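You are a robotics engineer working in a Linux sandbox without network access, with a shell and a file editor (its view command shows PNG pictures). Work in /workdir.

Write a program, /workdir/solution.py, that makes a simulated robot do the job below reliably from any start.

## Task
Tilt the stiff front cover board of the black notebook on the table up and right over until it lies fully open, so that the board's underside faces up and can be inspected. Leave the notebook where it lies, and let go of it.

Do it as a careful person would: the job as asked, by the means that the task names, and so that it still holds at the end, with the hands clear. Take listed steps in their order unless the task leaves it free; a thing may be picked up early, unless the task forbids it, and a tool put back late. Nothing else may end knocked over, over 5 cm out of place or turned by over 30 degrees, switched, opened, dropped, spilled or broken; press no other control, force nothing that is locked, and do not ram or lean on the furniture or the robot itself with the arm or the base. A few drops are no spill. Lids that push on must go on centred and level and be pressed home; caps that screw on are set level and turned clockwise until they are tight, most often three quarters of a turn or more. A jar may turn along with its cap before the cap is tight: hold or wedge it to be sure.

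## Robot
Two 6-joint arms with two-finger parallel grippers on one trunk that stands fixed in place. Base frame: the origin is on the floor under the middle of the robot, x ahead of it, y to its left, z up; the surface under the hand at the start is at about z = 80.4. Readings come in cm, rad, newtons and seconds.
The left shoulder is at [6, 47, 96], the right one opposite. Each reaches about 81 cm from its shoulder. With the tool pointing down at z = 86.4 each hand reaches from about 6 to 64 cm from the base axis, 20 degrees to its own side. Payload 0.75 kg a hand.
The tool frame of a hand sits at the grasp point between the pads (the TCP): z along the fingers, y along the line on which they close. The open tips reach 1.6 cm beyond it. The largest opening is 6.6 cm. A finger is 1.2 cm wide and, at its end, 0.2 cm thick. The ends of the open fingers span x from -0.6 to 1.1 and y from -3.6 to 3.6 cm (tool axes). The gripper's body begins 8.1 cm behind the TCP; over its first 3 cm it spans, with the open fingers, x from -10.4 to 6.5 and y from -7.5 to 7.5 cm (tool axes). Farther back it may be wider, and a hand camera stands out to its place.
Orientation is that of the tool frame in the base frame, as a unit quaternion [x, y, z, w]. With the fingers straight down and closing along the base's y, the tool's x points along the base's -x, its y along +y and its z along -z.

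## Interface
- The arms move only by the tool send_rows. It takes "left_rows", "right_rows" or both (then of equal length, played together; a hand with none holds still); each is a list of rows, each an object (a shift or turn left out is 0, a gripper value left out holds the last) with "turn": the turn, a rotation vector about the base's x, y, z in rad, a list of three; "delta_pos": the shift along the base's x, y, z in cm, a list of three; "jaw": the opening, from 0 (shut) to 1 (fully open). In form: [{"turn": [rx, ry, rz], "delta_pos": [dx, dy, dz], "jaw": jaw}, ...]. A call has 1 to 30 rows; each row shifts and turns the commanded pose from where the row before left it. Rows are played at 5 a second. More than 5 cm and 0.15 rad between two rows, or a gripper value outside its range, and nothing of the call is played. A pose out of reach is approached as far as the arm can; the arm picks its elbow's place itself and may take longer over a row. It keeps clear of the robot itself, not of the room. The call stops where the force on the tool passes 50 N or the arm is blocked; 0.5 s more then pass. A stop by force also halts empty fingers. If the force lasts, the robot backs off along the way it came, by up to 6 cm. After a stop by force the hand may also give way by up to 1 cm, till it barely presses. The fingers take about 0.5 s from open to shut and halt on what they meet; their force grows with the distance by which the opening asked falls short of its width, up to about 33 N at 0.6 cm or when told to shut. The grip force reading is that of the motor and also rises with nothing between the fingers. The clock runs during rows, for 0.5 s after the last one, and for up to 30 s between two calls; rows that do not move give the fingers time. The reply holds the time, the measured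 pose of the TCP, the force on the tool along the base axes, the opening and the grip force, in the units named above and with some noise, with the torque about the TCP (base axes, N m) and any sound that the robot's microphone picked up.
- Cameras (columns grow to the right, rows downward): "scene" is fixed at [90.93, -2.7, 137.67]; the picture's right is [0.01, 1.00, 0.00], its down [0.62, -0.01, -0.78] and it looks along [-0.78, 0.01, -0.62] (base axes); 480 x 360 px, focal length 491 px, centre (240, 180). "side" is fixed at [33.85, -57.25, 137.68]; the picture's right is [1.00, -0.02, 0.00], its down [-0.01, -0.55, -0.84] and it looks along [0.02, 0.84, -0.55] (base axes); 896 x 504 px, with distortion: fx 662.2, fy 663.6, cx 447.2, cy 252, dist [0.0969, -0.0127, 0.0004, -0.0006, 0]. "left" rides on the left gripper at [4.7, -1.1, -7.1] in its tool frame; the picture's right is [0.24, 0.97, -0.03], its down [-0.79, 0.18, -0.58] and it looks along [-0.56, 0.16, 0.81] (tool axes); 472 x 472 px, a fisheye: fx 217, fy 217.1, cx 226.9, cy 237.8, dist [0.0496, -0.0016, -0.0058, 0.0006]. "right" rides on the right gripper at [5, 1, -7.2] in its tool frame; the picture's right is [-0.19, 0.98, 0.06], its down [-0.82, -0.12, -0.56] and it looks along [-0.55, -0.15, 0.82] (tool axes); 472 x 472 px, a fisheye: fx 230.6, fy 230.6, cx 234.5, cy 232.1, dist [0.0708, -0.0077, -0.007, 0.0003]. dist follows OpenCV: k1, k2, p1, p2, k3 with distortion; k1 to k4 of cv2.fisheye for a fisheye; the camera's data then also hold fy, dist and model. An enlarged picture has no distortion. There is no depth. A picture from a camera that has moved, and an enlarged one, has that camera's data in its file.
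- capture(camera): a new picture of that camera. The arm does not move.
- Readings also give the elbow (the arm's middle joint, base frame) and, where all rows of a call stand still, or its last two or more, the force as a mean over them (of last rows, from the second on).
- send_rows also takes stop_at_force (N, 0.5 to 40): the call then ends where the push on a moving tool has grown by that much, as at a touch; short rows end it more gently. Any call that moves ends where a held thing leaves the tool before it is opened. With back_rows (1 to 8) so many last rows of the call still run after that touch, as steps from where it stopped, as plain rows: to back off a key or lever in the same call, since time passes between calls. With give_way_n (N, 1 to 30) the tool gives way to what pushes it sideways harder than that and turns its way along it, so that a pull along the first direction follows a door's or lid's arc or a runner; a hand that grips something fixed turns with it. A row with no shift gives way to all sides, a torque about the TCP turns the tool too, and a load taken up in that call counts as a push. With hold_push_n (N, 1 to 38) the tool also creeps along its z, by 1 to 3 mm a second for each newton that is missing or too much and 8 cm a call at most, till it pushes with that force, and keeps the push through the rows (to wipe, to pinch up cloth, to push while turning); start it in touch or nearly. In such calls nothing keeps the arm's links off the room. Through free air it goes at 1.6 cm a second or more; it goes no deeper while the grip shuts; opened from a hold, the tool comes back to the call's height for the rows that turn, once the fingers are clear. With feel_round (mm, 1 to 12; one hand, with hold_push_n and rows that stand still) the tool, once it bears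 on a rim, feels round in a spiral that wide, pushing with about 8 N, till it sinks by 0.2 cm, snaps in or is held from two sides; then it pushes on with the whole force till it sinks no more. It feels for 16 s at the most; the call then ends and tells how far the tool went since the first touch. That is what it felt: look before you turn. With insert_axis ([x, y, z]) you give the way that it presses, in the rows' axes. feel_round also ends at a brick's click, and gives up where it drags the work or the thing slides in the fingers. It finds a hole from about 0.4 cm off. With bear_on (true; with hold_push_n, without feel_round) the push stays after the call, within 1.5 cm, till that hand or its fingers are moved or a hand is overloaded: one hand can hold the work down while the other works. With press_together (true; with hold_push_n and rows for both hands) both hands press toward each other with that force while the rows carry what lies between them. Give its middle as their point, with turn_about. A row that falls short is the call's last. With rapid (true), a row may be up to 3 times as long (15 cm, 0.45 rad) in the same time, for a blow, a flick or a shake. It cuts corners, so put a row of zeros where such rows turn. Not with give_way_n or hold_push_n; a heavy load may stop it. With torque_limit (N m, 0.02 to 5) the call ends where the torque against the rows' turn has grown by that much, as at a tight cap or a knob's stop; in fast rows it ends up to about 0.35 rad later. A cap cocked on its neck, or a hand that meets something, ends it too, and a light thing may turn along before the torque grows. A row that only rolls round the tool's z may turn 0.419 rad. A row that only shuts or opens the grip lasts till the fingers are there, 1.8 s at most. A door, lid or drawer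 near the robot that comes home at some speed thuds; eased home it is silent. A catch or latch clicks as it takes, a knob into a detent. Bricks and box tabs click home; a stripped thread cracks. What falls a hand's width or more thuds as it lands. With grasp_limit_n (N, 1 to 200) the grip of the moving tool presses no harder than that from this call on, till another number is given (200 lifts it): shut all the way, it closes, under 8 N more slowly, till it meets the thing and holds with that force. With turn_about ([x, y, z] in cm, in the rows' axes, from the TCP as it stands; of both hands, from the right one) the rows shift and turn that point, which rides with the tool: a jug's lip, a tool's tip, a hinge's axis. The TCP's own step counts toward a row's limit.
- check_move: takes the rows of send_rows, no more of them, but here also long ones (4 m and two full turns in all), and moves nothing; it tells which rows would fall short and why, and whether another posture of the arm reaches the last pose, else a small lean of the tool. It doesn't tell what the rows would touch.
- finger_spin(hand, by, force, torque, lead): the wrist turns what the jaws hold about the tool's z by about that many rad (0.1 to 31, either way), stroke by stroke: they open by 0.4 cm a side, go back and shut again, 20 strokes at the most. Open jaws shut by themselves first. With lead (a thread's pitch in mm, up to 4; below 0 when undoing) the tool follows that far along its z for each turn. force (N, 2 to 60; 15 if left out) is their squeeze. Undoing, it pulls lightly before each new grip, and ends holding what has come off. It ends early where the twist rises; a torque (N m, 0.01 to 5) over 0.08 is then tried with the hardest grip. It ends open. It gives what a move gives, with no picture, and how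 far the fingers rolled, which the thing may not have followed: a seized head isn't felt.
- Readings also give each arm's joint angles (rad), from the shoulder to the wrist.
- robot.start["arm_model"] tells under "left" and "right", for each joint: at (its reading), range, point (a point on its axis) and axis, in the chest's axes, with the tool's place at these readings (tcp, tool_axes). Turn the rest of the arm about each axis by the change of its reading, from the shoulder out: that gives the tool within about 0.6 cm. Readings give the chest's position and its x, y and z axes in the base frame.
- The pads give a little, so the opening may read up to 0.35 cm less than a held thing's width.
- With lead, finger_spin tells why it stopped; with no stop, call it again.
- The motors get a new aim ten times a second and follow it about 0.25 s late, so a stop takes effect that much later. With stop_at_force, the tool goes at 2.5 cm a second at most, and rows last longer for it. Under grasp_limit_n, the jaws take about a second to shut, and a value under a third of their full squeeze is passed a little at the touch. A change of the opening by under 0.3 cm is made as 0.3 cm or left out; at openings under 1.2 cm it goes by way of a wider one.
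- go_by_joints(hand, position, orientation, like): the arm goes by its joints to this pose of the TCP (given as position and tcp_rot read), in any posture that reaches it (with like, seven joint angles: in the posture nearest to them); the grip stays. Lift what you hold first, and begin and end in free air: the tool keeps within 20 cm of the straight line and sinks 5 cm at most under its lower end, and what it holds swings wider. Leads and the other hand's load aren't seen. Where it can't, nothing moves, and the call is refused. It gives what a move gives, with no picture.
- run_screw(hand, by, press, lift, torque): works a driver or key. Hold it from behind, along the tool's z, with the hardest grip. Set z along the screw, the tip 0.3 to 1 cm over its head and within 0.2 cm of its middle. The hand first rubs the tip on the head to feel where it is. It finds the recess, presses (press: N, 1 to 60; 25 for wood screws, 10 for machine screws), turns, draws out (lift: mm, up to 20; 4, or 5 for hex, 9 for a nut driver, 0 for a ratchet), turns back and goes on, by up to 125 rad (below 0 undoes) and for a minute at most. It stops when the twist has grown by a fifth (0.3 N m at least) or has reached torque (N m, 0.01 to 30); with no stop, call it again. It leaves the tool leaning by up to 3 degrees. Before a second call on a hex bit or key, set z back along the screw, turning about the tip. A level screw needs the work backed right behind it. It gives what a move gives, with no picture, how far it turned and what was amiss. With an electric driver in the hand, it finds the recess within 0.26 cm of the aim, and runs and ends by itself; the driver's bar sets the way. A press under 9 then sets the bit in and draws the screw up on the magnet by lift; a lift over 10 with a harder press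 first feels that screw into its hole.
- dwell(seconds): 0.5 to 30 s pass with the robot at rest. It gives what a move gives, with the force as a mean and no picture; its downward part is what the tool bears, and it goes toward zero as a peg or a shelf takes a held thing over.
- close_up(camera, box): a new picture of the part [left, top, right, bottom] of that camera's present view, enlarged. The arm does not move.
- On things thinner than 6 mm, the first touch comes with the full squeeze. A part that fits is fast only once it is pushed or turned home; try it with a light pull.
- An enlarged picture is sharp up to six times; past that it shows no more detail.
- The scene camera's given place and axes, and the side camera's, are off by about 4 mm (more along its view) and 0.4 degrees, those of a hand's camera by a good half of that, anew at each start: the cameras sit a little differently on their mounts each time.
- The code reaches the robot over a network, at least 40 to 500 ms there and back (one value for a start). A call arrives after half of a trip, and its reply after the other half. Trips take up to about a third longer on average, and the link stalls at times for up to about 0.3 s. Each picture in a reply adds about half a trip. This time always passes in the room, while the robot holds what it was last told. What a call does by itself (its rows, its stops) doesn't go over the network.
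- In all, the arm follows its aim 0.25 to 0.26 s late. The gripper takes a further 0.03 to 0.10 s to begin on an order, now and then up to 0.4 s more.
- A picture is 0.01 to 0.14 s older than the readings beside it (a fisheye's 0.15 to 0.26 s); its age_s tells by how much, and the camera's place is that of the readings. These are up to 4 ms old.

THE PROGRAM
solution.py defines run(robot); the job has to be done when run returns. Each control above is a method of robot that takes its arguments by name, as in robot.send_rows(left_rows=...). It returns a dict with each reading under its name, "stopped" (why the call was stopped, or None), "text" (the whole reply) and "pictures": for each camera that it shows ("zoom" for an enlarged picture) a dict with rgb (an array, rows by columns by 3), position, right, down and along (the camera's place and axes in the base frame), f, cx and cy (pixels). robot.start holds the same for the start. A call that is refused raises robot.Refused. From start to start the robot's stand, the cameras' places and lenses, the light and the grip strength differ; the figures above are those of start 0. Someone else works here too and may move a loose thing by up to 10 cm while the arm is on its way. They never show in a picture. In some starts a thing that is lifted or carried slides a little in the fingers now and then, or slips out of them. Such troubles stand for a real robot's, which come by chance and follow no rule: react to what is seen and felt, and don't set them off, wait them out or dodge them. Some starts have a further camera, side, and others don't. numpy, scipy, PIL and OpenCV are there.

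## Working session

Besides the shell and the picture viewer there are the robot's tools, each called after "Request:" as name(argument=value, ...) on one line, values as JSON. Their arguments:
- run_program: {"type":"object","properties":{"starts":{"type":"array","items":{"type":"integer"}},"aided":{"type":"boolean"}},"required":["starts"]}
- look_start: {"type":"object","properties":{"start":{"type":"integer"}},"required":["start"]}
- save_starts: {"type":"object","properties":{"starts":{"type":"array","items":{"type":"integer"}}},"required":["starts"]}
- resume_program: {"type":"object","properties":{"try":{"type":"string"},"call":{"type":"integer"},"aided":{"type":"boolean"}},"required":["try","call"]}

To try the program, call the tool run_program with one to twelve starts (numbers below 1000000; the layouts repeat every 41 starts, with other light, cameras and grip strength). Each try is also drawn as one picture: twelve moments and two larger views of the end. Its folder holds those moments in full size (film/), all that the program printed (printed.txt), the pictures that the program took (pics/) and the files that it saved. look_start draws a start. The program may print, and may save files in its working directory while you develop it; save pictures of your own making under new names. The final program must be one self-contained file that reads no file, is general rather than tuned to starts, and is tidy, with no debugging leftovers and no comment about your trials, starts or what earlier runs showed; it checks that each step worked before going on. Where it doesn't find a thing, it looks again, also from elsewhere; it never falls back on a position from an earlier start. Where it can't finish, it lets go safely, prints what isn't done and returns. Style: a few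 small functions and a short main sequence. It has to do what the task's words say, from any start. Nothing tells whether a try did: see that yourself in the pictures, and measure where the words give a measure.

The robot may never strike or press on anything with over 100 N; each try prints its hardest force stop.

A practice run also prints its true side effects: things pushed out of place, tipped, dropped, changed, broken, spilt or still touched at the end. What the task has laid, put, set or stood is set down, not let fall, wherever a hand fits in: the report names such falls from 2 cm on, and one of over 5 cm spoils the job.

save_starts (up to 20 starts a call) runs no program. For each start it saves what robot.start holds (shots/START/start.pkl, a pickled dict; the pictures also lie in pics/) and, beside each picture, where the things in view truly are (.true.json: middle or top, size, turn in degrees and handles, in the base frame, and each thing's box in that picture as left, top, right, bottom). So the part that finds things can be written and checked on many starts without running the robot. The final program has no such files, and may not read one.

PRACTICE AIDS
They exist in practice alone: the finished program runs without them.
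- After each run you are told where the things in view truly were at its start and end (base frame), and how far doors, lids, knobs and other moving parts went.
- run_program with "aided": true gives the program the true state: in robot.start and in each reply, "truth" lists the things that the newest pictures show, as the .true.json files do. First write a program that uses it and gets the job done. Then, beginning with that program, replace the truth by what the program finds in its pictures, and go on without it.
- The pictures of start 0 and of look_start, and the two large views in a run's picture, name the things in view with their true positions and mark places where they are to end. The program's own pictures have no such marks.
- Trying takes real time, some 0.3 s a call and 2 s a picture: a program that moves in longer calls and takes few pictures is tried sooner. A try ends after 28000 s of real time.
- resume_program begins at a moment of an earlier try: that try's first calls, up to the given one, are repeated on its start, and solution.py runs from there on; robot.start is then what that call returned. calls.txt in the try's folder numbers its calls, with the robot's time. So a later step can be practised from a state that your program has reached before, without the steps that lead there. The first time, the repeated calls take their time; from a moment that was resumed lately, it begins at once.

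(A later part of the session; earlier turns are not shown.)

```bash
cd /workdir && cat main.py
```

```text
"""Open the front cover of the black notebook.

One fingertip slips under the board where it overhangs the pages at a short edge.
The board then rides loosely between the fingers while the hand follows its arc,
so that the arm's errors don't drag the notebook. Lengths are in cm.
"""
import contextlib

import cv2
import numpy as np
from scipy.ndimage import map_coordinates
from scipy.optimize import least_squares
from scipy.spatial.transform import Rotation

UP = np.array([0.0, 0.0, 1.0])
FINGERS_DOWN = np.diag([-1.0, 1.0, -1.0])
HANDS = ("left", "right")
FULL_GAP = 6.6
TIP_X, TIP_Z, TIP_THICKNESS = 0.45, 1.6, 0.2
A5_WIDTH, A5_SHAPE = 15.3, 1.37  # first guess of the board's width and length per width
THICKNESS_PER_WIDTH = 0.085
PAST_UPRIGHT = 120  # degrees; from here on the cover's weight opens it
BODY = np.array([[x, side * y, z] for side in (1, -1) for x, y, z in (  # the gripper's outer corners
    (3, 7.5, -8.1), (-2, 7.5, -8.1), (0, 7, -11), (6.5, 2, -8), (-10.4, 2.5, -10), (-11, 2.5, -13), (0, 4, -16))])


class Setback(Exception):
    """A step did not work."""


def turn(vector):
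    return Rotation.from_rotvec(vector).as_matrix()


def turn_vector(matrix):
    return Rotation.from_matrix(matrix).as_rotvec()


def unit(v):
    return v / np.linalg.norm(v, axis=-1, keepdims=True)


def damped_solve(matrix, goal):
    return np.linalg.solve(matrix.T @ matrix + 1e-3 * np.eye(matrix.shape[1]), matrix.T @ goal)


class Book:
    """A notebook lying flat; `back` points to its spine."""

    def __init__(self, x, y, z, yaw, width, shape):
        self.values = np.array([x, y, z, yaw, width, shape])
        self.foot = self.values[:3]
        self.width, self.length, self.height = width, width * shape, width * THICKNESS_PER_WIDTH
        self.back = np.array([np.cos(yaw), np.sin(yaw), 0.0])
        self.along = np.cross(UP, self.back)

    def at(self, a, b, height=0.0):
        """Points given in half widths toward the spine and half lengths along it."""
        return (self.foot + np.multiply.outer(a, self.back) * self.width / 2
                + np.multiply.outer(b, self.along) * self.length / 2 + height * UP)

    def corners(self, height=0.0):
        return self.at([-1, 1, 1, -1], [-1, -1, 1, 1], height)

    def lies_like(self, other, within):
        return np.linalg.norm(self.foot - other.foot) < within and np.linalg.norm(self.back - other.back) < 0.05

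    def cover_axes(self, degrees):
        """The ways from the hinge along the cover and out of its face, when it is opened so far."""
        return np.array([-self.back, UP]) @ turn(np.radians(degrees) * self.along).T

    def on_cover(self, degrees, radius, b):
        """Points of the cover; radius is in widths from the hinge."""
        spoke = self.cover_axes(degrees)[0]
        return self.at(1, b, 0.85 * self.height) + np.multiply.outer(radius, spoke) * self.width


# ---------------------------------------------------------------- the arms

class Arm:
    """Kinematics and motion of one arm, with allowance for its joints' friction."""
    JOINTS = [0, 1, 3, 4, 5, 6]

    def __init__(self, robot, hand):
        model, chest = robot.start["arm_model"][hand], np.array(robot.start["chest position"])
        self.robot, self.hand = robot, hand
        self.axes, points, self.zero, self.limits = (
            np.array(model[key])[self.JOINTS] for key in ("axis", "point", "at", "range"))
        self.limits[[2, 4], 0] = 0.3, 0.1  # neither elbow nor wrist goes straight
        self.easy_range = self.limits + np.outer([0.12, 0.12, 0.3, 0.12, 0.15, 0.15], [1, -1])
        self.points = points + chest
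        self.tool = model["tcp"] + chest, np.array(model["tool_axes"]).T
        self.read(robot.start)
        self.aim = self.pose
        self.lags = np.zeros((2, 6))  # how far each joint trails its aim going down and up

    def read(self, reply):
        self.pose = (np.array(reply[self.hand + "_position"]),
                     Rotation.from_quat(reply[self.hand + "_tcp_rot"]).as_matrix())
        self.joints = np.array(reply[self.hand + "_joint angles"])[self.JOINTS]
        self.gap, self.upward_force = reply[self.hand + "_grip_width"], reply[self.hand + "_wrist_force"][2]

    def forward(self, joints):
        """The tool's position, rotation and Jacobian at these joint angles."""
        rot, shift, points, axes = np.eye(3), np.zeros(3), [], []
        for axis, point, step in zip(self.axes, self.points, turn(self.axes * (joints - self.zero)[:, None])):
            points.append(rot @ point + shift)
            axes.append(rot @ axis)
            shift, rot = shift + rot @ (point - step @ point), rot @ step
        place = rot @ self.tool[0] + shift
        return place, rot @ self.tool[1], np.hstack([np.cross(axes, place - points), axes]).T

    def inverse(self, pose, joints):
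        """Joint angles near the given ones for the pose; at a joint's end its rotation gives way."""
        for _ in range(40):
            place, rot, jacobian = self.forward(joints)
            miss = np.r_[pose[0] - place, turn_vector(pose[1] @ rot.T)]
            step = damped_solve(jacobian, miss)
            free = np.clip(joints + step, *self.limits.T) != joints
            step = damped_solve(jacobian * free, miss)
            if np.abs(step).max() < 1e-6:
                break
            joints = np.clip(joints + step * min(1, 0.3 / np.abs(step).max()), *self.limits.T)
        return joints

    def joint_change(self, pose, unwind=False):
        """The change of the joints that leads from the measured pose to this one."""
        return self.inverse(pose, self.zero if unwind else self.joints) - self.inverse(self.pose, self.joints)

    def pose_after(self, change):
        joints = np.clip(self.joints + change, *self.limits.T)
        (p0, r0, _), (p1, r1, _) = self.forward(self.joints), self.forward(joints)
        return self.pose[0] + p1 - p0, r1 @ r0.T @ self.pose[1]

    def send(self, aims, gap=None, stride=2.5):
        rows = []
        for place, rot in aims:
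            shift, twist = place - self.aim[0], turn_vector(rot @ self.aim[1].T)
            count = int(max(np.linalg.norm(shift) / stride, np.linalg.norm(twist) / 0.12)) + 1
            rows += [{"delta_pos": (shift / count).tolist(), "turn": (twist / count).tolist()}] * count
            self.aim = place, rot
        if gap is not None:
            jaws = np.clip(np.linspace(self.gap, gap, len(rows) + 1)[1:] / FULL_GAP, 0, 1)
            rows = [dict(row, jaw=float(jaw)) for row, jaw in zip(rows, jaws)]
        for first in range(0, len(rows), 30):
            reply = self.robot.send_rows(**{self.hand + "_rows": rows[first:first + 30]})
            self.read(reply)
            if reply["stopped"]:
                break
        if reply["stopped"] or np.linalg.norm(self.aim[0] - self.pose[0]) > 4.5:
            self.aim = self.pose
            raise Setback(f"the {self.hand} arm was held up")

    def route(self, pose):
        """The poses of a long move in which all joints turn evenly."""
        change = self.joint_change(pose, unwind=True)
        return [self.pose_after(change * part) for part in np.linspace(0, 1, 16)[1:]]

    def travel(self, pose):
        self.send(self.route(pose), FULL_GAP)
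        self.lags[:] = self.joint_change(self.aim)

    def rise(self, height):
        """Shift the aim up or down, whether the hand follows or not."""
        self.send([self.pose_after(self.joint_change((self.aim[0] + height * UP, self.aim[1])))])

    def step(self, *poses, gap=None, stride=0.5):
        """An exact move through the poses: each joint is aimed past its goal by as much as it has been trailing."""
        before, aims, done, lead = self.pose, [], np.zeros(6), self.joint_change(self.aim)
        trifle = 5e-4 + 0.05 * np.ptp(self.lags, axis=0)  # not worth turning a joint back for
        for change in map(self.joint_change, poses):
            lead, old_lead = np.select([change < done - trifle, change > done + trifle], self.lags, lead), lead
            if np.abs(lead - old_lead).max() > 0.004:
                aims.append(self.pose_after(done + lead))
            aims.append(self.pose_after(change + lead))
            done = change
        self.send(aims, gap, stride)
        moved, lag = -self.joint_change(before), self.joint_change(self.aim)
        for known, way in zip(self.lags, (-1, 1)):
            known += (lag - known) * np.select([way * moved > 0.002, way * (lag - known) > 0], [0.5, 1.0])

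    def settle(self, pose, within):
        for _ in range(10):
            self.step(pose)
            if np.abs(pose[0] - self.pose[0]).max() < within:
                return
        if np.abs(pose[0] - self.pose[0]).max() > 3 * within:
            raise Setback("the hand does not come to its place")

    def touch_down(self, depth):
        """Sink in short steps till the fingertip stands still and bears; the joints' slack alone doesn't bear."""
        stalls = 0
        for _ in range(int(depth / 0.3)):
            height = self.pose[0][2]
            self.rise(-0.3)
            stalls = stalls + 1 if height - self.pose[0][2] < 0.13 and self.upward_force > 7 else 0
            if stalls == 2 or self.upward_force > 20:
                return
        raise Setback("the fingertip did not meet the table")

    def lift_off(self):
        """Rise in short steps till the fingertip is just free."""
        height = self.pose[0][2]
        for _ in range(25):
            self.rise(0.35)
            if self.pose[0][2] > height + 0.3:
                return
        raise Setback("the fingertip does not come off the table")

    def rest(self, ahead=26.0, inward=17.0):
        """Go to a high pose, fingers down, given from the shoulder."""
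        shoulder = self.points[1]
        self.travel((shoulder + [ahead, -inward * np.sign(shoulder[1]), 13.0], FINGERS_DOWN))


# ---------------------------------------------------------------- seeing

class View:
    """One picture with its camera model. A hand's camera needs its arm, to mask the fingers."""

    def __init__(self, picture, arm=None):
        self.rgb = cv2.GaussianBlur(np.float32(picture["rgb"]), (0, 0), 0.8)
        self.red, self.warmth = self.rgb[..., 0], self.rgb[..., 0] - self.rgb[..., 2]
        warm = self.warmth >= min(np.percentile(self.warmth, 90), 25)
        self.wood = np.median(self.rgb[warm & (self.red >= np.percentile(self.red[warm], 60))], axis=0)
        self.eye = np.array(picture["position"], float)
        self.axes = np.array([picture["right"], picture["down"], picture["along"]], float)
        self.centre = np.array([picture["cx"], picture["cy"]]) - 0.5
        self.focal = np.array([picture["f"], picture.get("fy", picture["f"])])
        self.angles, self.radii = self.lens(picture)
        self.arm, self.pivot = arm, arm.pose[0] if arm else self.eye
        self.hidden = np.zeros(self.red.shape, np.uint8)
        if arm:
            self.mask_fingers()

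    @staticmethod
    def lens(picture):
        """A table of a ray's angle off the axis against its radius in the picture."""
        k = picture.get("dist", np.zeros(5))
        if picture.get("model") == "fisheye":
            t = np.linspace(0, 1.6, 800)
            return t, t * (1 + k[0] * t**2 + k[1] * t**4 + k[2] * t**6 + k[3] * t**8)
        t = np.linspace(0, 1.3, 800)
        return np.arctan(t), np.maximum.accumulate(t * (1 + k[0] * t**2 + k[1] * t**4 + k[4] * t**6))

    def mask_fingers(self):
        place, rot = self.arm.pose
        tip = [[x, self.arm.gap / 2 + y, 2.0] for x in (-0.5, 1.4) for y in (-0.3, 0.5)]
        root = [[x, self.arm.gap / 2 + y, -6.0] for x in (-2.3, 3.8) for y in (-0.3, 2.6)]
        for side in (-1, 1):
            finger = np.linspace(tip, root, 8).reshape(-1, 3) * [1, side, 1]
            cv2.fillConvexPoly(self.hidden, cv2.convexHull(np.int32(self.project(finger @ rot.T + place))), 1)

    def project(self, points):
        d = (points - self.eye) @ self.axes.T
        off = np.linalg.norm(d[..., :2], axis=-1, keepdims=True) + 1e-9
        radius = np.interp(np.arctan2(off, d[..., 2:]), self.angles, self.radii)
        return self.centre + self.focal * d[..., :2] / off * radius

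    def rays(self, pixels):
        d = (pixels - self.centre) / self.focal
        off = np.linalg.norm(d, axis=-1, keepdims=True) + 1e-9
        angle = np.interp(off, self.radii, self.angles)
        return np.concatenate([d / off * np.sin(angle), np.cos(angle)], -1) @ self.axes

    def shows_table(self, points):
        pixels = self.project(points)
        return ((sample(self.rgb[..., 1], pixels) > 0.65 * self.wood[1])
                & (sample(self.warmth, pixels) > 0.5 * (self.wood[0] - self.wood[2])))

    def darkness(self, points):
        """1 where a large dark thing shows at the points, give or take the camera's error; -1 where none; 0 unseen."""
        def disc(angle):
            return cv2.getStructuringElement(cv2.MORPH_ELLIPSE, (2 * int(angle * self.focal[0]) + 1,) * 2)

        rays = self.rays(np.indices(self.red.shape).T.swapaxes(0, 1)[..., ::-1])
        seen = (self.hidden == 0) & (rays @ self.axes[2] > 0.55)
        dark = cv2.morphologyEx(np.uint8(seen & (self.rgb[..., 1] < 0.65 * self.wood[1])), cv2.MORPH_OPEN, disc(0.012))
        dark = cv2.dilate(dark, disc(0.04 if self.arm else 0.0125))
        return np.round(sample(seen * (2.0 * dark - 1), self.project(points)))

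    def correct(self, skew):
        """Turn the camera about the tool, as the hand truly stands."""
        self.eye, self.axes = self.pivot + skew @ (self.eye - self.pivot), self.axes @ skew.T
        return self


def look(robot, camera, arm=None):
    return View(robot.capture(camera=camera)["pictures"][camera], arm)


def sample(image, pixels, outside=0):
    return map_coordinates(image, [pixels[..., 1], pixels[..., 0]], order=1, cval=outside)


def dark_outlines(view):
    """For each dark, colourless patch, the pixels at which it borders on the bright table."""
    dark = (view.warmth < 0.4 * (view.wood[0] - view.wood[2])) & (view.red < 0.75 * view.wood[0])
    dark = cv2.morphologyEx(np.uint8(dark & (view.hidden == 0)), cv2.MORPH_CLOSE, np.ones((5, 5), np.uint8))
    dark = cv2.morphologyEx(dark, cv2.MORPH_OPEN, np.ones((3, 3), np.uint8))
    _, labels, stats, _ = cv2.connectedComponentsWithStats(dark, connectivity=4)
    for label in np.flatnonzero(stats[1:, cv2.CC_STAT_AREA] > 0.004 * dark.size) + 1:
        colour = np.median(view.rgb[labels == label], axis=0)
        if np.ptp(colour) > 0.3 * colour.max() + 8:
            continue
        contours, _ = cv2.findContours(np.uint8(labels == label), cv2.RETR_EXTERNAL, cv2.CHAIN_APPROX_NONE)
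        border = np.float64(contours[0][:, 0])
        out = unit(np.roll(border, -4, 0) - np.roll(border, 4, 0) + 1e-6)[:, ::-1] * [-1, 1]
        steps = np.arange(-4, 4.01, 0.25)
        profile = sample(view.red, border[:, None] + steps[:, None] * out[:, None])
        slope = profile[:, 4:] - profile[:, :-4]
< truncated lines 313-396 >
... is than the cover's, if that stood so far open."""
    radius, b = np.meshgrid(np.linspace(0, 1, 30), np.linspace(-1, 1, 40))
    page, cover = (view.project(book.on_cover(angle, radius, b)) for angle in (0, degrees))
    covered = cv2.fillConvexPoly(view.hidden.copy(), cv2.convexHull(np.int32(cover).reshape(-1, 2)), 1)
    page, cover = (sample(view.rgb[..., 2], pixels[sample(mask, pixels, 1) == 0])
                   for pixels, mask in ((page, covered), (cover, view.hidden)))
    return np.percentile(page, 60) / (np.median(cover) + 1) if min(len(page), len(cover)) > 15 else 0.0


def look_round(robot, arms):
    return [look(robot, camera, arms.get(camera)) for camera in robot.start["pictures"]]


def find_notebook(robot, arms):
    """Look with all cameras, moving the hands elsewhere till two views agree."""
    views = []
    for lookout in (None, (32, 33), (32, 5), (28, -14), (22, 33), (14, 36)):
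        if lookout:
            for arm in arms.values():
                arm.rest(*lookout)
        views = [view for view in views if view.arm] + look_round(robot, arms)
        book = triangulate(views)
        if book:
            return book, views
    raise Setback("the closed notebook is not to be seen")


# ---------------------------------------------------------------- the hand's way

class Swing:
    """The poses in which one arm carries the cover by one short edge (side = 1 or -1).

    A pad that slides under the board's weight drags the book least when it moves away from the hinge.
    So the fingertip goes that way as it works inward, and back only while the cover stands upright.
    """
    KNOTS = np.r_[0:28:7, 28:89:15, 100, 112:173:15]

    def __init__(self, arm, book, side, radius, slant):
        self.arm, self.book, self.side, self.radius, self.slant = arm, book, side, radius, slant
        self.skew = np.eye(3)  # the hand's true turn against its readings
        self.tip_error = np.zeros(3)
        self.reached = 0
        self.plan()

    @property
    def out(self):
        return self.side * self.book.along

    @staticmethod
    def lean(degrees):
        """The fingers' slope against the board. Above 0 the tip bears on its face and slides easily."""
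        return np.tan(np.radians(np.interp(degrees, [0, 28, 90, 125, 172], [-24, 6, 8, 14, 40])))

    def best_rotation(self, degrees):
        """Fingers pointing in over the edge, with the edge lying flat across a pad."""
        spoke, normal = self.book.cover_axes(degrees)
        slant = np.radians(np.interp(degrees, [0, 28, 90, 130, 172], [self.slant, self.slant + 15, 35, 32, 7]))
        z = unit(self.lean(degrees) * normal - np.cos(slant) * self.out - np.sin(slant) * spoke)
        y = unit(np.cross(z, spoke))
        return np.column_stack([np.cross(y, z), y, z])

    def best_radius(self, degrees):
        """The fingertip's distance from the hinge, in widths."""
        return np.interp(degrees, [28, 88, 100, 172], [self.radius, self.radius + 0.18, 0.42, 0.48])

    def hold(self, degrees, rot, radius):
        """The bearing fingertip (past upright the other one) in the tool's frame, its place, and the opening."""
        finger = np.interp(degrees, [88, 100], [1, -1])
        depth = np.interp(degrees, [0, 28, 88, 100, 120, 172], [0.42, 1.5, 2.7, 3.0, 3.0, 1.4])
        normal = self.book.cover_axes(degrees)[1]
        climb = depth * rot[:, 2] @ normal / max(-rot[:, 2] @ self.out, 0.3)  # of a finger, from the edge to its tip
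        loose = 1.3 + abs(climb) + 2 * abs(rot[:, 0] @ normal)
        gap = min(np.interp(degrees, [45, 80, 120, 160], [FULL_GAP, loose, loose, FULL_GAP]), FULL_GAP)
        point = self.book.on_cover(degrees, radius, self.side) - depth * self.out
        return [TIP_X, self.side * finger * gap / 2, TIP_Z], point + finger * min(finger * climb, 0) * normal, gap

    def strains(self, x, degrees, next_twist=None):
        """How far joints and radius (x) are from holding the cover well, clear of the table."""
        place, rot, _ = self.arm.forward(x[:6])
        rot = self.skew @ rot
        tip, point, _ = self.hold(degrees, rot, x[6])
        miss = place + rot @ tip - point
        twist = turn_vector(rot @ self.best_rotation(degrees).T)
        tilt = np.cross(twist, self.book.cover_axes(degrees)[1]) * np.interp(degrees, [0, 120], [10, 3])
        room = (BODY @ rot.T + place - self.book.foot)[:, 2] - np.interp(degrees, [0, 60], [0.7, 2.5])
        jerk = [] if next_twist is None else 2 * (twist - next_twist)
        return np.r_[twist, tilt, 10 * miss, 3 * np.minimum(room, 0), 4 * (x[6] - self.best_radius(degrees)), jerk]

    def plan(self):
        """Depart from the best rotation and radius, smoothly, as far as the joints and the table demand."""
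        def ease(x, *args):
            return least_squares(self.strains, np.clip(x, *bounds), bounds=bounds, args=args, max_nfev=100, ftol=1e-4)

        bounds = np.r_[self.arm.easy_range, [[0.3, 0.9]]].T
        x = np.r_[self.arm.inverse((self.book.at(-1, self.side, 10), FINGERS_DOWN), self.arm.zero), self.radius]
        for degrees in self.KNOTS[1::2]:
            x = ease(x, degrees).x
        twist, strains, self.departures = None, [], []
        for degrees in self.KNOTS[::-1]:
            result = ease(x, degrees, twist)
            x, twist = result.x, result.fun[:3]
            strains.insert(0, np.linalg.norm(result.fun))
            self.departures.insert(0, (*twist, x[6]))
        self.strain, self.reach = max(strains), self.KNOTS[np.maximum.accumulate(strains) < 4].max(initial=0)

    def planned(self, degrees):
        *twist, radius = (np.interp(degrees, self.KNOTS, column) for column in np.transpose(self.departures))
        return turn(twist) @ self.best_rotation(degrees), radius

    def placing(self, tool_point, point, rot):
        return point - rot @ (tool_point + self.tip_error), self.skew.T @ rot

    def beside(self, away, height):
        """The lower fingertip so far out from the closed book's edge and over the table.

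        The hand tips up over the last centimetre, so that no joint has to turn back as the lift begins.
        """
        rot, radius = self.planned(0)
        lifting = turn_vector(self.planned(14)[0] @ rot.T)
        lifting -= self.out * (lifting @ self.out)
        rot = turn(-lifting * np.interp(away, [-0.45, 0.7, 1.2], [0, 0.8, 0.3])) @ rot
        point = self.book.at(1 - 2 * radius, self.side, height) + away * self.out
        return self.placing([TIP_X, self.side * FULL_GAP / 2, TIP_Z], point, rot)

    def carrying(self, degrees):
        """The pose that holds the cover so far open."""
        rot, radius = self.planned(degrees)
        return self.placing(*self.hold(degrees, rot, radius)[:2], rot)

    def move(self, degrees):
        """Carry the cover on to this angle without a halt."""
        angles = np.linspace(self.reached, degrees, 2 + abs(degrees - self.reached) // 9)[1:]
        self.reached = degrees
        self.arm.step(*map(self.carrying, angles), gap=self.hold(degrees, *self.planned(degrees))[2])

    def way(self):
        poses = [self.beside(3, 12), self.beside(1.2, 0)]
        poses += [self.carrying(degrees) for degrees in self.KNOTS if degrees <= self.reach]
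        return poses + [(poses[-1][0] + 4 * self.out, poses[-1][1])]

    def crowding(self, views):
        """The share of the gripper's way, low over the table, that most cameras see in front of something bulky."""
        points = np.concatenate([1.3 * BODY @ rot.T + place for place, rot in self.way()])
        feet = points * [1, 1, 0] + self.book.foot * UP
        low = (points[:, 2] < feet[:, 2] + 16) & ((feet - self.book.at(-1, 0)) @ self.book.back > 0)
        votes = np.concatenate([view.darkness(np.array([points, feet])) for view in views])
        return np.mean(low & ((votes > 0).sum(0) >= np.maximum(2, 3 * (votes < 0).sum(0))))

    def clear_of_robot(self):
        arm, (above, (place, rot), *swinging, _) = self.arm, self.way()
        poses = arm.route(above)[::2] + [(place - [2.5, 0, 0], rot)] + swinging
        rows = [{"delta_pos": (b[0] - a[0]).tolist(), "turn": turn_vector(b[1] @ a[1].T).tolist()}
                for a, b in zip([arm.aim] + poses, poses)]
        return "fall short" not in arm.robot.check_move(**{arm.hand + "_rows": rows})["text"]


def plan_swing(arms, book, views):
    """Of both arms and both short edges, the way with most room and least strain that leads past upright."""
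    swings = [Swing(arm, book, side, 0.7, 0) for arm in arms.values() for side in (1, -1)]
    crowding = {swing: swing.crowding(views) for swing in swings if swing.reach > PAST_UPRIGHT}
    roomy = [swing for swing in crowding if crowding[swing] < 0.12]
    for first in sorted(roomy, key=lambda swing: min(swing.strain, 6) + 200 * crowding[swing]):
        for radius, slant in ((0.7, 0), (0.55, 0), (0.55, -20), (0.4, -20)):
            swing = Swing(first.arm, book, first.side, radius, slant)
            if swing.reach > PAST_UPRIGHT and swing.clear_of_robot():
                return swing
    raise Setback("neither hand has a free way to turn the cover")


# ---------------------------------------------------------------- the steps

def take_aim(robot, swing, shift=1.5, twist=0.05):
    """Place the book against the hand by the hand's own camera; gives the corrected view."""
    view = look(robot, swing.arm.hand, swing.arm)
    seen = sight(view)
    if seen is None:
        raise Setback("the hand's camera does not show the notebook")
    book, [(skew, _)] = fit([(view, seen[1])], swing.book, slack=(50, 50, 50, 0.005, 0.01, 0.01))
    if not book.lies_like(swing.book, shift) or np.linalg.norm(turn_vector(skew @ swing.skew.T)) > twist:
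        raise Setback("the notebook is not where it was seen")
    swing.book, swing.skew = book, skew
    return view.correct(skew)


def gauge_fingertip(swing, view):
    """With the tip on the table, its true place is where the ray to it meets the table."""
    place, rot = swing.arm.pose[0], swing.skew @ swing.arm.pose[1]
    tip = np.array([TIP_X, swing.side * FULL_GAP / 2, TIP_Z])
    z, x = np.meshgrid(np.arange(-1.3, 1.3, 0.03), np.linspace(-0.2, 0.2, 5))
    strip = (tip + np.stack([x, 0 * x, z], -1)) @ rot.T + place
    profile = sample(view.red, view.project(strip)).min(0)
    ray = strip[2, np.argmax(profile[4:] - profile[:-4]) + 2] - view.eye
    point = view.eye + ray * (swing.book.foot[2] + TIP_THICKNESS - view.eye[2]) / ray[2]
    swing.tip_error = (point - place) @ rot - tip
    if np.linalg.norm(swing.tip_error) > 1.5:
        raise Setback("the hand came to rest on something other than the table")


def approach(robot, arms, swing):
    """Feel for the table beside the edge with the fingertip, looking again on the way down."""
    arm = swing.arm
    arm.travel(swing.beside(3, 12))
    book = triangulate(look_round(robot, arms))
    if book and not book.lies_like(swing.book, 4.5):
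        raise Setback("the notebook is not where it was seen")
    take_aim(robot, swing, shift=4.5, twist=0.2)
    swing.plan()
    if swing.reach < PAST_UPRIGHT:
        raise Setback("the notebook lies too far for this hand")
    arm.step(swing.beside(2.5, 4), stride=2)
    take_aim(robot, swing)
    arm.step(swing.beside(2, 1.2))
    arm.touch_down(5)
    gauge_fingertip(swing, take_aim(robot, swing))
    arm.lift_off()


def catch_cover(robot, swing, deeper):
    """Slip the fingertip between the two boards and scoop the upper one up."""
    arm, height = swing.arm, 0.55 * swing.book.height
    arm.settle(swing.beside(1.2, height), 0.2)
    view = take_aim(robot, swing)
    swing.book.foot += (edge_offset(view, swing.book, swing.side) - deeper) * swing.out
    arm.settle(swing.beside(0.7, height), 0.2)
    for away in (0.45, 0.2, -0.05, -0.3):
        arm.step(swing.beside(away, height))
    swing.move(28)


def carry(robot, swing, angles):
    """Move the cover to each of these angles and see that it has come along."""
    for degrees in angles:
        swing.move(degrees)
    view = look(robot, swing.arm.hand, swing.arm).correct(swing.skew)
    if page_contrast(view, swing.book, swing.reached) < 1.5:
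        raise Setback("the cover did not come along with the fingers")


def lay_down(swing):
    """Bring the fingertip down to the table, from where the board can slide off it."""
    swing.move(min(swing.reach, 166))
    swing.arm.touch_down(9)
    swing.arm.lift_off()


def let_go(swing):
    """Draw the fingers out and away; a cover that would fall shut is first taken back down."""
    arm = swing.arm
    with contextlib.suppress(Setback):
        for degrees in range(6, swing.reached, 8)[::-1] if swing.reached < PAST_UPRIGHT else ():
            swing.move(degrees)
    place, rot = arm.pose
    for away, rise in ((0.7, 0.1), (1.4, 0.2), (2.1, 0.2), (3, 0.2), (4, 0.5), (4, 4)):
        with contextlib.suppress(Setback):
            arm.step((place + away * swing.out + rise * UP, rot), gap=FULL_GAP, stride=0.3 + rise / 4)
    arm.rest()


def turn_cover(robot, arms, swing, deeper):
    try:
        approach(robot, arms, swing)
        catch_cover(robot, swing, deeper)
        carry(robot, swing, range(32, 49, 4))
        carry(robot, swing, [*range(56, 89, 8), 100, 112, PAST_UPRIGHT, min(swing.reach, 160)])
        if swing.reached > 150:
            lay_down(swing)
    except Setback as trouble:
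        print(f"Setback: {trouble}.")
    finally:
        let_go(swing)


def lies_open(views, book):
    """Whether some camera sees the top page; no fixed one may then see table where the cover belongs."""
    if max(page_contrast(view, book, 180) for view in views) < 1.5:
        return False
    cover = book.on_cover(180, *np.meshgrid(np.linspace(0.3, 0.8, 8), np.linspace(-0.6, 0.6, 8)))
    if any(view.shows_table(cover).mean() > 0.3 for view in views if not view.arm):
        raise Setback("it is off the pages but does not lie flat")
    return True


def run(robot):
    arms = {hand: Arm(robot, hand) for hand in HANDS}
    try:
        book, views = find_notebook(robot, arms)
        pushed = np.zeros(2)
        for deeper in (0.0, 0.1, 0.25, 0.4, 0.2):
            for arm in arms.values():
                arm.rest()
            swing = plan_swing(arms, book, views + look_round(robot, arms))
            turn_cover(robot, arms, swing, deeper)
            if swing.reached > 80 and lies_open(look_round(robot, arms), swing.book):
                print("The cover lies fully open.")
                return
            before, (book, views) = book, find_notebook(robot, arms)
            pushed += (book.foot - before.foot)[:2] * (swing.reached > 0)
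            if np.linalg.norm(pushed) > 3.3:
                raise Setback("another try would push the notebook out of place")
        raise Setback("the cover still lies shut")
    except (Setback, robot.Refused) as trouble:
        print(f"Not done, the cover is not laid open: {trouble}.")
```

```bash
cd /workdir && cat dbg.py ed.py ld.py mv3.py; ls runs | tail -8; tail -30 runs/041_start8231/log.txt
```

```text
# ---- development wrapper
np.set_printoptions(precision=2, suppress=True, linewidth=190)
_LOG = open('log.txt', 'w')
def _p(*a): print(*a, file=_LOG, flush=True)
class _R:
    def __init__(s, r): s.r = r; s.start = r.start; s.Refused = r.Refused; s.last = r.start
    def __getattr__(s, n):
        def f(**k):
            out = getattr(s.r, n)(**k)
            if n == 'send_rows':
                s.last = out
                if 'sound' in out['text'] or 'short' in out['text'] or out['stopped']: _p('TEXT', out['stopped'], [l for l in out['text'].split('\n') if not l.startswith(('left_', 'right_', 'chest', 'time'))])
            if n == 'check_move': _p('check', out['text'])
            return out
        return f
_tag = ['']
def _wrap(owner, name, after):
    f = owner[name] if isinstance(owner, dict) else getattr(owner, name)
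    def g(*a, **k):
        out = f(*a, **k); after(out, *a, **k); return out
    owner.__setitem__(name, g) if isinstance(owner, dict) else setattr(owner, name, g)
def _tr(arm):
    T = {t['name']: t for t in arm.robot.last.get('truth', [])}
    c = T.get('notebook cover', {}); return f"| {c.get('now')} {c.get('pivot')} {T.get('notebook', {}).get('yaw')}"
_wrap(Swing, 'carrying', lambda o, s, d: _tag.__setitem__(0, f'deg{d:.0f}'))
_wrap(Swing, 'beside', lambda o, s, a, h: _tag.__setitem__(0, f'bes{a},{h:.1f}'))
_wrap(Arm, 'step', lambda o, a, *P, **k: _p(a.robot.last['time_s'], 'step', _tag[0], 'err', a.pose[0] - P[-1][0], 'gap', a.gap, 'F', np.array(a.robot.last[a.hand+'_wrist_force']), _tr(a), 'J', a.joints.round(3).tolist(), 'lag', (1000*a.joint_change(a.aim)).round().astype(int).tolist()))
_wrap(Arm, 'rise', lambda o, a, *r, **k: _p(a.robot.last['time_s'], 'shift', a.pose[0], 'gap', a.gap, 'F', np.array(a.robot.last[a.hand+'_wrist_force']), _tr(a)))
_wrap(Arm, 'travel', lambda o, a, pose: _p(a.robot.last['time_s'], 'travel', a.hand, pose[0], 'err', a.pose[0] - pose[0], a.joints, _tr(a)))
_wrap(globals(), 'find_notebook', lambda o, *a: _p('found', o[0].values))
_wrap(globals(), 'plan_swing', lambda o, *a: _p('plan', o.arm.hand, o.side, round(o.strain,2), o.slant, np.array(o.departures)[:,3]))
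_wrap(globals(), 'take_aim', lambda o, r, s, *a, **k: _p('aim', s.book.values.round(3).tolist(), np.degrees(turn_vector(s.skew)).round(2).tolist()))
_wrap(globals(), 'gauge_fingertip', lambda o, s, v: _p('tip', s.tip_error))
_wrap(globals(), 'edge_offset', lambda o, *a: _p('edge', round(o, 2)))
_wrap(globals(), 'triangulate', lambda o, *a: _p('tri', o and o.values))
_wrap(globals(), 'page_contrast', lambda o, v, b, d: _p('contrast', d, round(o, 2)))
_wrap(Swing, 'crowding', lambda o, s, v: _p('cand', s.arm.hand, s.side, round(s.strain, 2), round(o, 3)))
Setback.__init__ = lambda s, m: _p('SETBACK', m)
_run = run
def run(robot): _run(_R(robot))
class Ed:
    def __init__(s,f='main.py'): s.f=f; s.s=open(f).read()
    def rep(s,a,b):
        assert s.s.count(a)==1,(s.s.count(a),a); s.s=s.s.replace(a,b)
    def between(s,a,b,new):
        i=s.s.index(a); j=s.s.index(b,i) if b else len(s.s); s.s=s.s[:i]+new+s.s[j:]
    def save(s):
        open(s.f,'w').write(s.s); open('solution.py','w').write(open('main.py').read()+open('dbg.py').read())
import sys,glob,re
for n in sys.argv[1:]:
  for d in sorted(glob.glob(f'runs/{n}_*')):
    try: L=open(d+'/log.txt').read().split('\n')
    except OSError: continue
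    idx=[i for i,l in enumerate(L) if l.startswith('contrast 1') and not l.startswith('contrast 180')]
    if not idx: continue
    out=[]
    for l in L[idx[-1]-1:]:
        m=re.match(r'[\d.]+ (shift|step) (.*?)gap ([\d.]+) F \[(.*?)\] \| (\S+)',l)
        if not m: continue
        F=[float(v) for v in m[4].split()]; f=sum(v*v for v in F)**.5
        z=m[2].replace(']','').split()[-1]
        out.append(f"{'S' if m[1]=='step' else ''}{z}/{float(m[5]):.0f}/{f:.0f}N" if m[5]!='None' else z)
    print(d[5:],' '.join(out[:-3]))
import sys,re,glob
import numpy as np
for n in sys.argv[1:]:
  for d in sorted(glob.glob('runs/'+n+'*')):
    out=[];p0=None;p=None
    try: L=open(d+'/log.txt').readlines()
    except OSError: continue
    for l in L:
        m=re.search(r'\| (\S+) (\[.*?\])',l)
        if not m or m[1]=='None': continue
        p=np.array(eval(m[2]));p0=p if p0 is None else p0
        w=l.split()
        if w[1]=='step' and w[2].startswith('deg') and not any(o.startswith('160:') for o in out):
            g=int(w[2][3:])
            if g in (28,48) or g>=88: out.append(f'{g}:{float(m[1]):.0f}'+(f'({p[0]-p0[0]:.1f},{p[1]-p0[1]:.1f})' if g in(28,48,88,100,120,160) else ''))
    if p is not None: print(d[5:8],d[14:],' '.join(out[-16:]),f'end({p[0]-p0[0]:.1f},{p[1]-p0[1]:.1f})')
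040_start17
040_start4111
040_start43
040_start8231
041_start166
041_start4111
041_start43
041_start8231
86.8 shift [57.2   7.04 87.03] gap 6.58 F [ 6.8 -2.6  3.8] | 175.2 [50.0, -2.4, 83.8] -179.0
87.7 shift [57.22  7.01 86.82] gap 6.58 F [ 5.9 -0.9  4.3] | 176.4 [50.0, -2.4, 83.8] -180.0
88.5 shift [57.16  7.05 86.47] gap 6.58 F [0.6 0.4 4.4] | 178.7 [50.0, -2.4, 83.8] -179.0
89.3 shift [57.19  7.05 86.44] gap 6.55 F [-13.2   8.    6.7] | 178.8 [50.0, -2.4, 83.8] -179.0
90.2 shift [57.24  7.03 86.43] gap 6.55 F [-2.6  3.6  9.6] | 178.8 [50.0, -2.4, 83.8] -179.0
91.0 shift [57.27  7.03 86.42] gap 6.5 F [-4.7  6.4 11.1] | 178.9 [50.0, -2.4, 83.8] -180.0
91.8 shift [57.27  7.03 86.42] gap 6.5 F [6.8 0.1 8.3] | 178.9 [50.0, -2.4, 83.8] -180.0
92.8 shift [57.28  7.03 86.42] gap 6.5 F [-8.3  6.   6.5] | 178.9 [50.0, -2.4, 83.8] -180.0
93.6 shift [57.28  7.03 86.41] gap 6.5 F [-10.8   5.1   4.2] | 178.9 [50.0, -2.4, 83.8] -180.0
94.4 shift [57.26  7.01 86.43] gap 6.52 F [-14.1   6.4   3.2] | 178.9 [50.0, -2.4, 83.8] -180.0
95.2 shift [57.26  7.01 86.44] gap 6.52 F [ 3.1 -1.4 -1.2] | 178.9 [50.0, -2.4, 83.8] -180.0
96.1 shift [57.25  7.02 86.43] gap 6.5 F [ 1.3 -2.1 -1.8] | 178.9 [50.0, -2.4, 83.8] -180.0
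96.9 shift [57.16  7.1  86.45] gap 6.52 F [ 3.9 -2.4 -3. ] | 179.1 [49.9, -2.4, 83.8] -179.0
97.7 shift [57.07  7.16 86.44] gap 6.55 F [ 5.7 -2.9 -4.1] | 179.3 [49.9, -2.4, 83.8] -179.0
98.5 shift [56.97  7.2  86.47] gap 6.55 F [ 6.5 -2.9 -5.4] | 179.5 [49.8, -2.4, 83.8] -179.0
99.4 shift [56.9   7.26 86.45] gap 6.55 F [ 0.3 -0.7 -5.5] | 179.6 [49.8, -2.4, 83.8] -179.0
100.2 shift [56.83  7.28 86.57] gap 6.58 F [-4.6  0.6 -6.2] | 179.0 [49.7, -2.4, 83.8] -179.0
101.0 shift [56.82  7.28 86.67] gap 6.58 F [-5.4  2.8 -6.9] | 178.3 [49.7, -2.4, 83.8] -179.0
101.8 shift [56.83  7.28 86.75] gap 6.58 F [-4.1  1.4 -8. ] | 177.8 [49.7, -2.4, 83.8] -179.0
104.3 step deg166 err [-0.54 -0.05 -0.37] gap 6.55 F [ 27.6 -12.2  -5. ] | 179.8 [49.5, -2.0, 83.8] -177.0 J [0.421, 0.949, 0.981, 1.045, 1.066, 2.801] lag [-7, -44, 40, 46, -17, -50]
105.9 step deg166 err [-0.23 -0.01 -0.42] gap 6.58 F [ 27.6 -11.6  -7. ] | 179.5 [50.0, -1.3, 83.8] -176.0 J [0.408, 0.937, 1.0, 1.042, 1.052, 2.8] lag [-8, -52, 41, 55, -27, -64]
107.4 step deg166 err [-0.06 -0.02 -0.08] gap 6.58 F [ 27.2 -12.4  -7.4] | 177.2 [50.4, -0.7, 83.8] -176.0 J [0.396, 0.92, 1.025, 1.052, 1.047, 2.768] lag [-8, -49, 37, 54, -23, -59]
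109.0 step deg166 err [-0.26 -0.04 -0.02] gap 6.58 F [ 25.3 -11.2  -7.5] | 176.8 [50.5, -0.1, 83.8] -175.0 J [0.38, 0.906, 1.052, 1.061, 1.063, 2.738] lag [-9, -47, 32, 50, -9, -48]
110.4 step deg166 err [-0.15  0.02  0.01] gap 6.58 F [20.5 -8.9 -8.5] | 174.7 [50.9, 0.9, 83.8] -173.0 J [0.361, 0.894, 1.063, 1.054, 1.08, 2.742] lag [-7, -50, 38, 44, -17, -49]
111.9 step deg166 err [ 0.15 -0.23  0.34] gap 6.58 F [-4.5  2.4 -9.4] | 147.7 [51.7, 0.8, 83.8] -176.0 J [0.365, 0.848, 1.019, 1.021, 1.119, 2.824] lag [-2, -58, 34, 46, -25, -57]
118.5 travel left [ 32.01  30.   109.  ] err [ 0.46 -0.4   0.02] [ 0.57 -0.14  1.62  0.02  1.66  0.58] | 179.5 [50.7, 1.0, 83.8] -172.0
contrast 180 4.21
contrast 180 0.0
contrast 180 0.0
contrast 180 3.25
```

```bash
cd /workdir && ls runs/041_start8231 runs/041_start8231/film; sed -n 1,200p runs/041_start8231/log.txt | cut -c1-150 | sed -n 25,80p
```

```text
runs/041_start8231:
calls.txt
film
film.png
log.txt
pics
printed.txt
solution.py

runs/041_start8231/film:
00_0s.png
01_8s.png
02_16s.png
03_32s.png
04_43s.png
05_55s.png
06_67s.png
07_79s.png
08_89s.png
09_106s.png
10_119s.png
11_119s.png
32.8 shift [41.26 12.2  86.44] gap 6.5 F [-0.7  4.3  8.4] | -0.0 [50.7, -1.0, 83.8] 175.0
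33.7 shift [41.27 12.21 86.44] gap 6.5 F [1.7 1.6 3.5] | -0.0 [50.7, -1.0, 83.8] 175.0
34.5 shift [41.27 12.21 86.45] gap 6.5 F [ 9.4 -3.6 -2.3] | -0.0 [50.7, -1.0, 83.8] 175.0
35.3 shift [41.21 12.21 86.45] gap 6.55 F [ 5.2 -2.3 -4.7] | -0.0 [50.7, -1.0, 83.8] 175.0
36.1 shift [41.1  12.29 86.49] gap 6.58 F [ 9.5 -3.8 -7.1] | -0.0 [50.7, -1.0, 83.8] 175.0
37.0 shift [40.97 12.34 86.48] gap 6.61 F [12.7 -5.2 -9. ] | -0.0 [50.7, -1.0, 83.8] 175.0
37.8 shift [40.95 12.36 86.71] gap 6.61 F [ 8.3 -3.9 -9.3] | -0.0 [50.7, -1.0, 83.8] 175.0
38.6 shift [40.98 12.35 87.05] gap 6.61 F [ 8.3 -4.1 -9.2] | -0.0 [50.7, -1.0, 83.8] 175.0
40.5 step bes1.2,0.7 err [-0.42  0.28 -0.37] gap 6.61 F [-9.3  6.4  4.2] | -0.0 [50.7, -1.0, 83.8] 175.0 J [0.447, 0.546, 1.866, 1.452, 0.981, -0.768]
41.7 step bes1.2,0.7 err [-0.22  0.07 -0.21] gap 6.61 F [-11.7   7.8   5. ] | -0.0 [50.7, -1.0, 83.8] 175.0 J [0.45, 0.546, 1.861, 1.461, 0.977, -0.77
42.7 step bes1.2,0.7 err [-0.12  0.   -0.08] gap 6.61 F [-13.3   6.4   4.4] | -0.0 [50.7, -1.0, 83.8] 175.0 J [0.45, 0.546, 1.857, 1.461, 0.977, -0.77
aim [42.867, -0.621, 82.482, -0.084, 15.672, 1.366] [0.09, 3.72, 1.24]
edge -0.04
44.3 step bes0.7,0.7 err [ 0.01  0.05 -0.16] gap 6.61 F [-13.6   8.4   4.5] | -0.0 [50.7, -1.0, 83.8] 175.0 J [0.489, 0.548, 1.759, 1.257, 0.951, -0.6
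45.5 step bes0.45,0.7 err [-0.12  0.03 -0.06] gap 6.61 F [ 4.5 -1.9  4.1] | -0.0 [50.7, -1.0, 83.8] 175.0 J [0.485, 0.548, 1.784, 1.319, 0.953, -0.649
46.5 step bes0.2,0.7 err [-0.15 -0.09  0.02] gap 6.61 F [ 3.4 -2.6  4.8] | -0.0 [50.7, -1.0, 83.8] 175.0 J [0.483, 0.55, 1.813, 1.408, 0.953, -0.714] 
47.4 step bes-0.05,0.7 err [ 0.05  0.01 -0.15] gap 6.61 F [ 2.6 -3.2  4.9] | -0.0 [50.7, -1.0, 83.8] 175.0 J [0.476, 0.56, 1.836, 1.484, 0.96, -0.773]
48.2 step bes-0.3,0.7 err [ 0.    0.08 -0.02] gap 6.61 F [ 4.  -1.7  4.8] | -0.0 [50.7, -1.0, 83.8] 175.0 J [0.475, 0.562, 1.861, 1.555, 0.969, -0.822
51.9 step deg28 err [-0.03 -0.13 -0.1 ] gap 6.61 F [ 4.2 -1.9  4.3] | 26.9 [50.8, -2.2, 83.8] 177.0 J [0.454, 0.607, 1.983, 2.117, 1.239, -0.667] lag 
53.1 step deg32 err [-0.15  0.04 -1.79] gap 6.61 F [  9.1  -3.6 -11.4] | 22.2 [51.0, -2.3, 83.8] 176.0 J [0.457, 0.607, 1.986, 2.112, 1.189, -0.569] l
55.1 step deg36 err [-0.29 -0.29 -0.21] gap 6.61 F [ -1.    0.9 -10.2] | 35.5 [50.4, -2.3, 83.8] 179.0 J [0.466, 0.545, 1.981, 2.098, 1.136, -0.476] l
56.6 step deg40 err [-0.1  -0.09 -0.19] gap 6.61 F [ -3.3   1.1 -10.5] | 40.2 [50.5, -2.3, 83.8] 178.0 J [0.464, 0.518, 1.974, 2.091, 1.087, -0.377] l
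58.0 step deg44 err [-0.05  0.05 -0.14] gap 6.61 F [ -3.    0.8 -10.5] | 44.5 [50.5, -2.3, 83.8] 178.0 J [0.464, 0.489, 1.958, 2.054, 1.03, -0.264] la
59.4 step deg48 err [-0.14 -0.16 -0.12] gap 6.3 F [-2.9  2.4 -9.7] | 47.9 [50.5, -2.4, 83.8] 178.0 J [0.471, 0.471, 1.937, 2.019, 0.979, -0.147] lag [
contrast 48 4.85
60.9 step deg56 err [ 0.15 -0.05 -0.06] gap 5.01 F [-1.6  2.9 -9.9] | 57.5 [50.6, -2.4, 83.8] 178.0 J [0.473, 0.44, 1.883, 1.915, 0.876, 0.11] lag [-7
62.8 step deg64 err [ 0.04  0.01 -0.11] gap 3.92 F [-2.3  1.4 -9.6] | 64.6 [50.6, -2.5, 83.8] 178.0 J [0.475, 0.424, 1.808, 1.733, 0.81, 0.431] lag [-
65.1 step deg72 err [-0.18  0.1  -0.13] gap 3.02 F [-14.7   8.    0.5] | 71.3 [50.6, -2.5, 83.8] 178.0 J [0.475, 0.424, 1.716, 1.532, 0.784, 0.757] la
66.8 step deg80 err [ 0.1   0.21 -0.24] gap 1.82 F [-17.8   7.4  -0.1] | 80.7 [50.6, -2.5, 83.8] 177.0 J [0.468, 0.459, 1.576, 1.304, 0.812, 1.122] la
68.4 step deg88 err [-0.07  0.21 -0.28] gap 1.82 F [-19.4   8.2  -0.4] | 88.4 [50.6, -2.5, 83.8] 177.0 J [0.457, 0.534, 1.382, 1.1, 0.916, 1.454] lag 
72.3 step deg100 err [ 0.01 -0.01  0.  ] gap 2.13 F [-19.3   8.9   2.7] | 89.6 [50.6, -2.5, 83.8] 177.0 J [0.457, 0.695, 1.337, 1.155, 0.939, 1.539] l
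74.4 step deg112 err [-0.17  0.09 -0.25] gap 2.41 F [-22.7   8.8   0.3] | 117.2 [50.4, -2.5, 83.8] 178.0 J [0.438, 0.789, 1.164, 1.08, 1.063, 1.817] l
75.9 step deg120 err [-0.04  0.08 -0.19] gap 2.41 F [-24.7  10.2   0.9] | 125.9 [50.4, -2.5, 83.8] 178.0 J [0.424, 0.869, 1.025, 1.059, 1.15, 1.993] l
79.2 step deg160 err [0.01 0.04 0.05] gap 6.58 F [-4.5  3.4  3.6] | 163.5 [50.3, -2.4, 83.8] 180.0 J [0.428, 0.946, 0.927, 1.054, 1.068, 2.712] lag [-
contrast 160 4.96
81.0 step deg166 err [-0.28  0.13 -0.65] gap 6.58 F [20.7 -7.7 -2.5] | 173.3 [49.9, -2.4, 83.8] -179.0 J [0.433, 0.946, 0.963, 1.052, 1.023, 2.794] la
81.8 shift [57.06  7.07 87.32] gap 6.58 F [12.  -3.9 -1.6] | 173.6 [49.9, -2.4, 83.8] -179.0
82.7 shift [57.12  7.07 87.33] gap 6.58 F [13.1 -5.2  0.2] | 173.5 [49.9, -2.4, 83.8] -179.0
83.5 shift [57.1   7.07 87.11] gap 6.58 F [15.2 -6.4  0.7] | 174.5 [49.9, -2.4, 83.8] -179.0
84.3 shift [57.08  7.09 87.04] gap 6.58 F [14.8 -5.5  0.3] | 175.1 [49.9, -2.4, 83.8] -179.0
85.2 shift [57.11  7.08 87.01] gap 6.58 F [10.5 -3.8  2.8] | 175.2 [49.9, -2.4, 83.8] -179.0
86.0 shift [57.19  7.05 87.07] gap 6.58 F [ 7.4 -1.7  3.7] | 175.0 [50.0, -2.4, 83.8] -179.0
86.8 shift [57.2   7.04 87.03] gap 6.58 F [ 6.8 -2.6  3.8] | 175.2 [50.0, -2.4, 83.8] -179.0
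87.7 shift [57.22  7.01 86.82] gap 6.58 F [ 5.9 -0.9  4.3] | 176.4 [50.0, -2.4, 83.8] -180.0
88.5 shift [57.16  7.05 86.47] gap 6.58 F [0.6 0.4 4.4] | 178.7 [50.0, -2.4, 83.8] -179.0
89.3 shift [57.19  7.05 86.44] gap 6.55 F [-13.2   8.    6.7] | 178.8 [50.0, -2.4, 83.8] -179.0
90.2 shift [57.24  7.03 86.43] gap 6.55 F [-2.6  3.6  9.6] | 178.8 [50.0, -2.4, 83.8] -179.0
91.0 shift [57.27  7.03 86.42] gap 6.5 F [-4.7  6.4 11.1] | 178.9 [50.0, -2.4, 83.8] -180.0
91.8 shift [57.27  7.03 86.42] gap 6.5 F [6.8 0.1 8.3] | 178.9 [50.0, -2.4, 83.8] -180.0
92.8 shift [57.28  7.03 86.42] gap 6.5 F [-8.3  6.   6.5] | 178.9 [50.0, -2.4, 83.8] -180.0
93.6 shift [57.28  7.03 86.41] gap 6.5 F [-10.8   5.1   4.2] | 178.9 [50.0, -2.4, 83.8] -180.0
94.4 shift [57.26  7.01 86.43] gap 6.52 F [-14.1   6.4   3.2] | 178.9 [50.0, -2.4, 83.8] -180.0
95.2 shift [57.26  7.01 86.44] gap 6.52 F [ 3.1 -1.4 -1.2] | 178.9 [50.0, -2.4, 83.8] -180.0
96.1 shift [57.25  7.02 86.43] gap 6.5 F [ 1.3 -2.1 -1.8] | 178.9 [50.0, -2.4, 83.8] -180.0
96.9 shift [57.16  7.1  86.45] gap 6.52 F [ 3.9 -2.4 -3. ] | 179.1 [49.9, -2.4, 83.8] -179.0
97.7 shift [57.07  7.16 86.44] gap 6.55 F [ 5.7 -2.9 -4.1] | 179.3 [49.9, -2.4, 83.8] -179.0
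```

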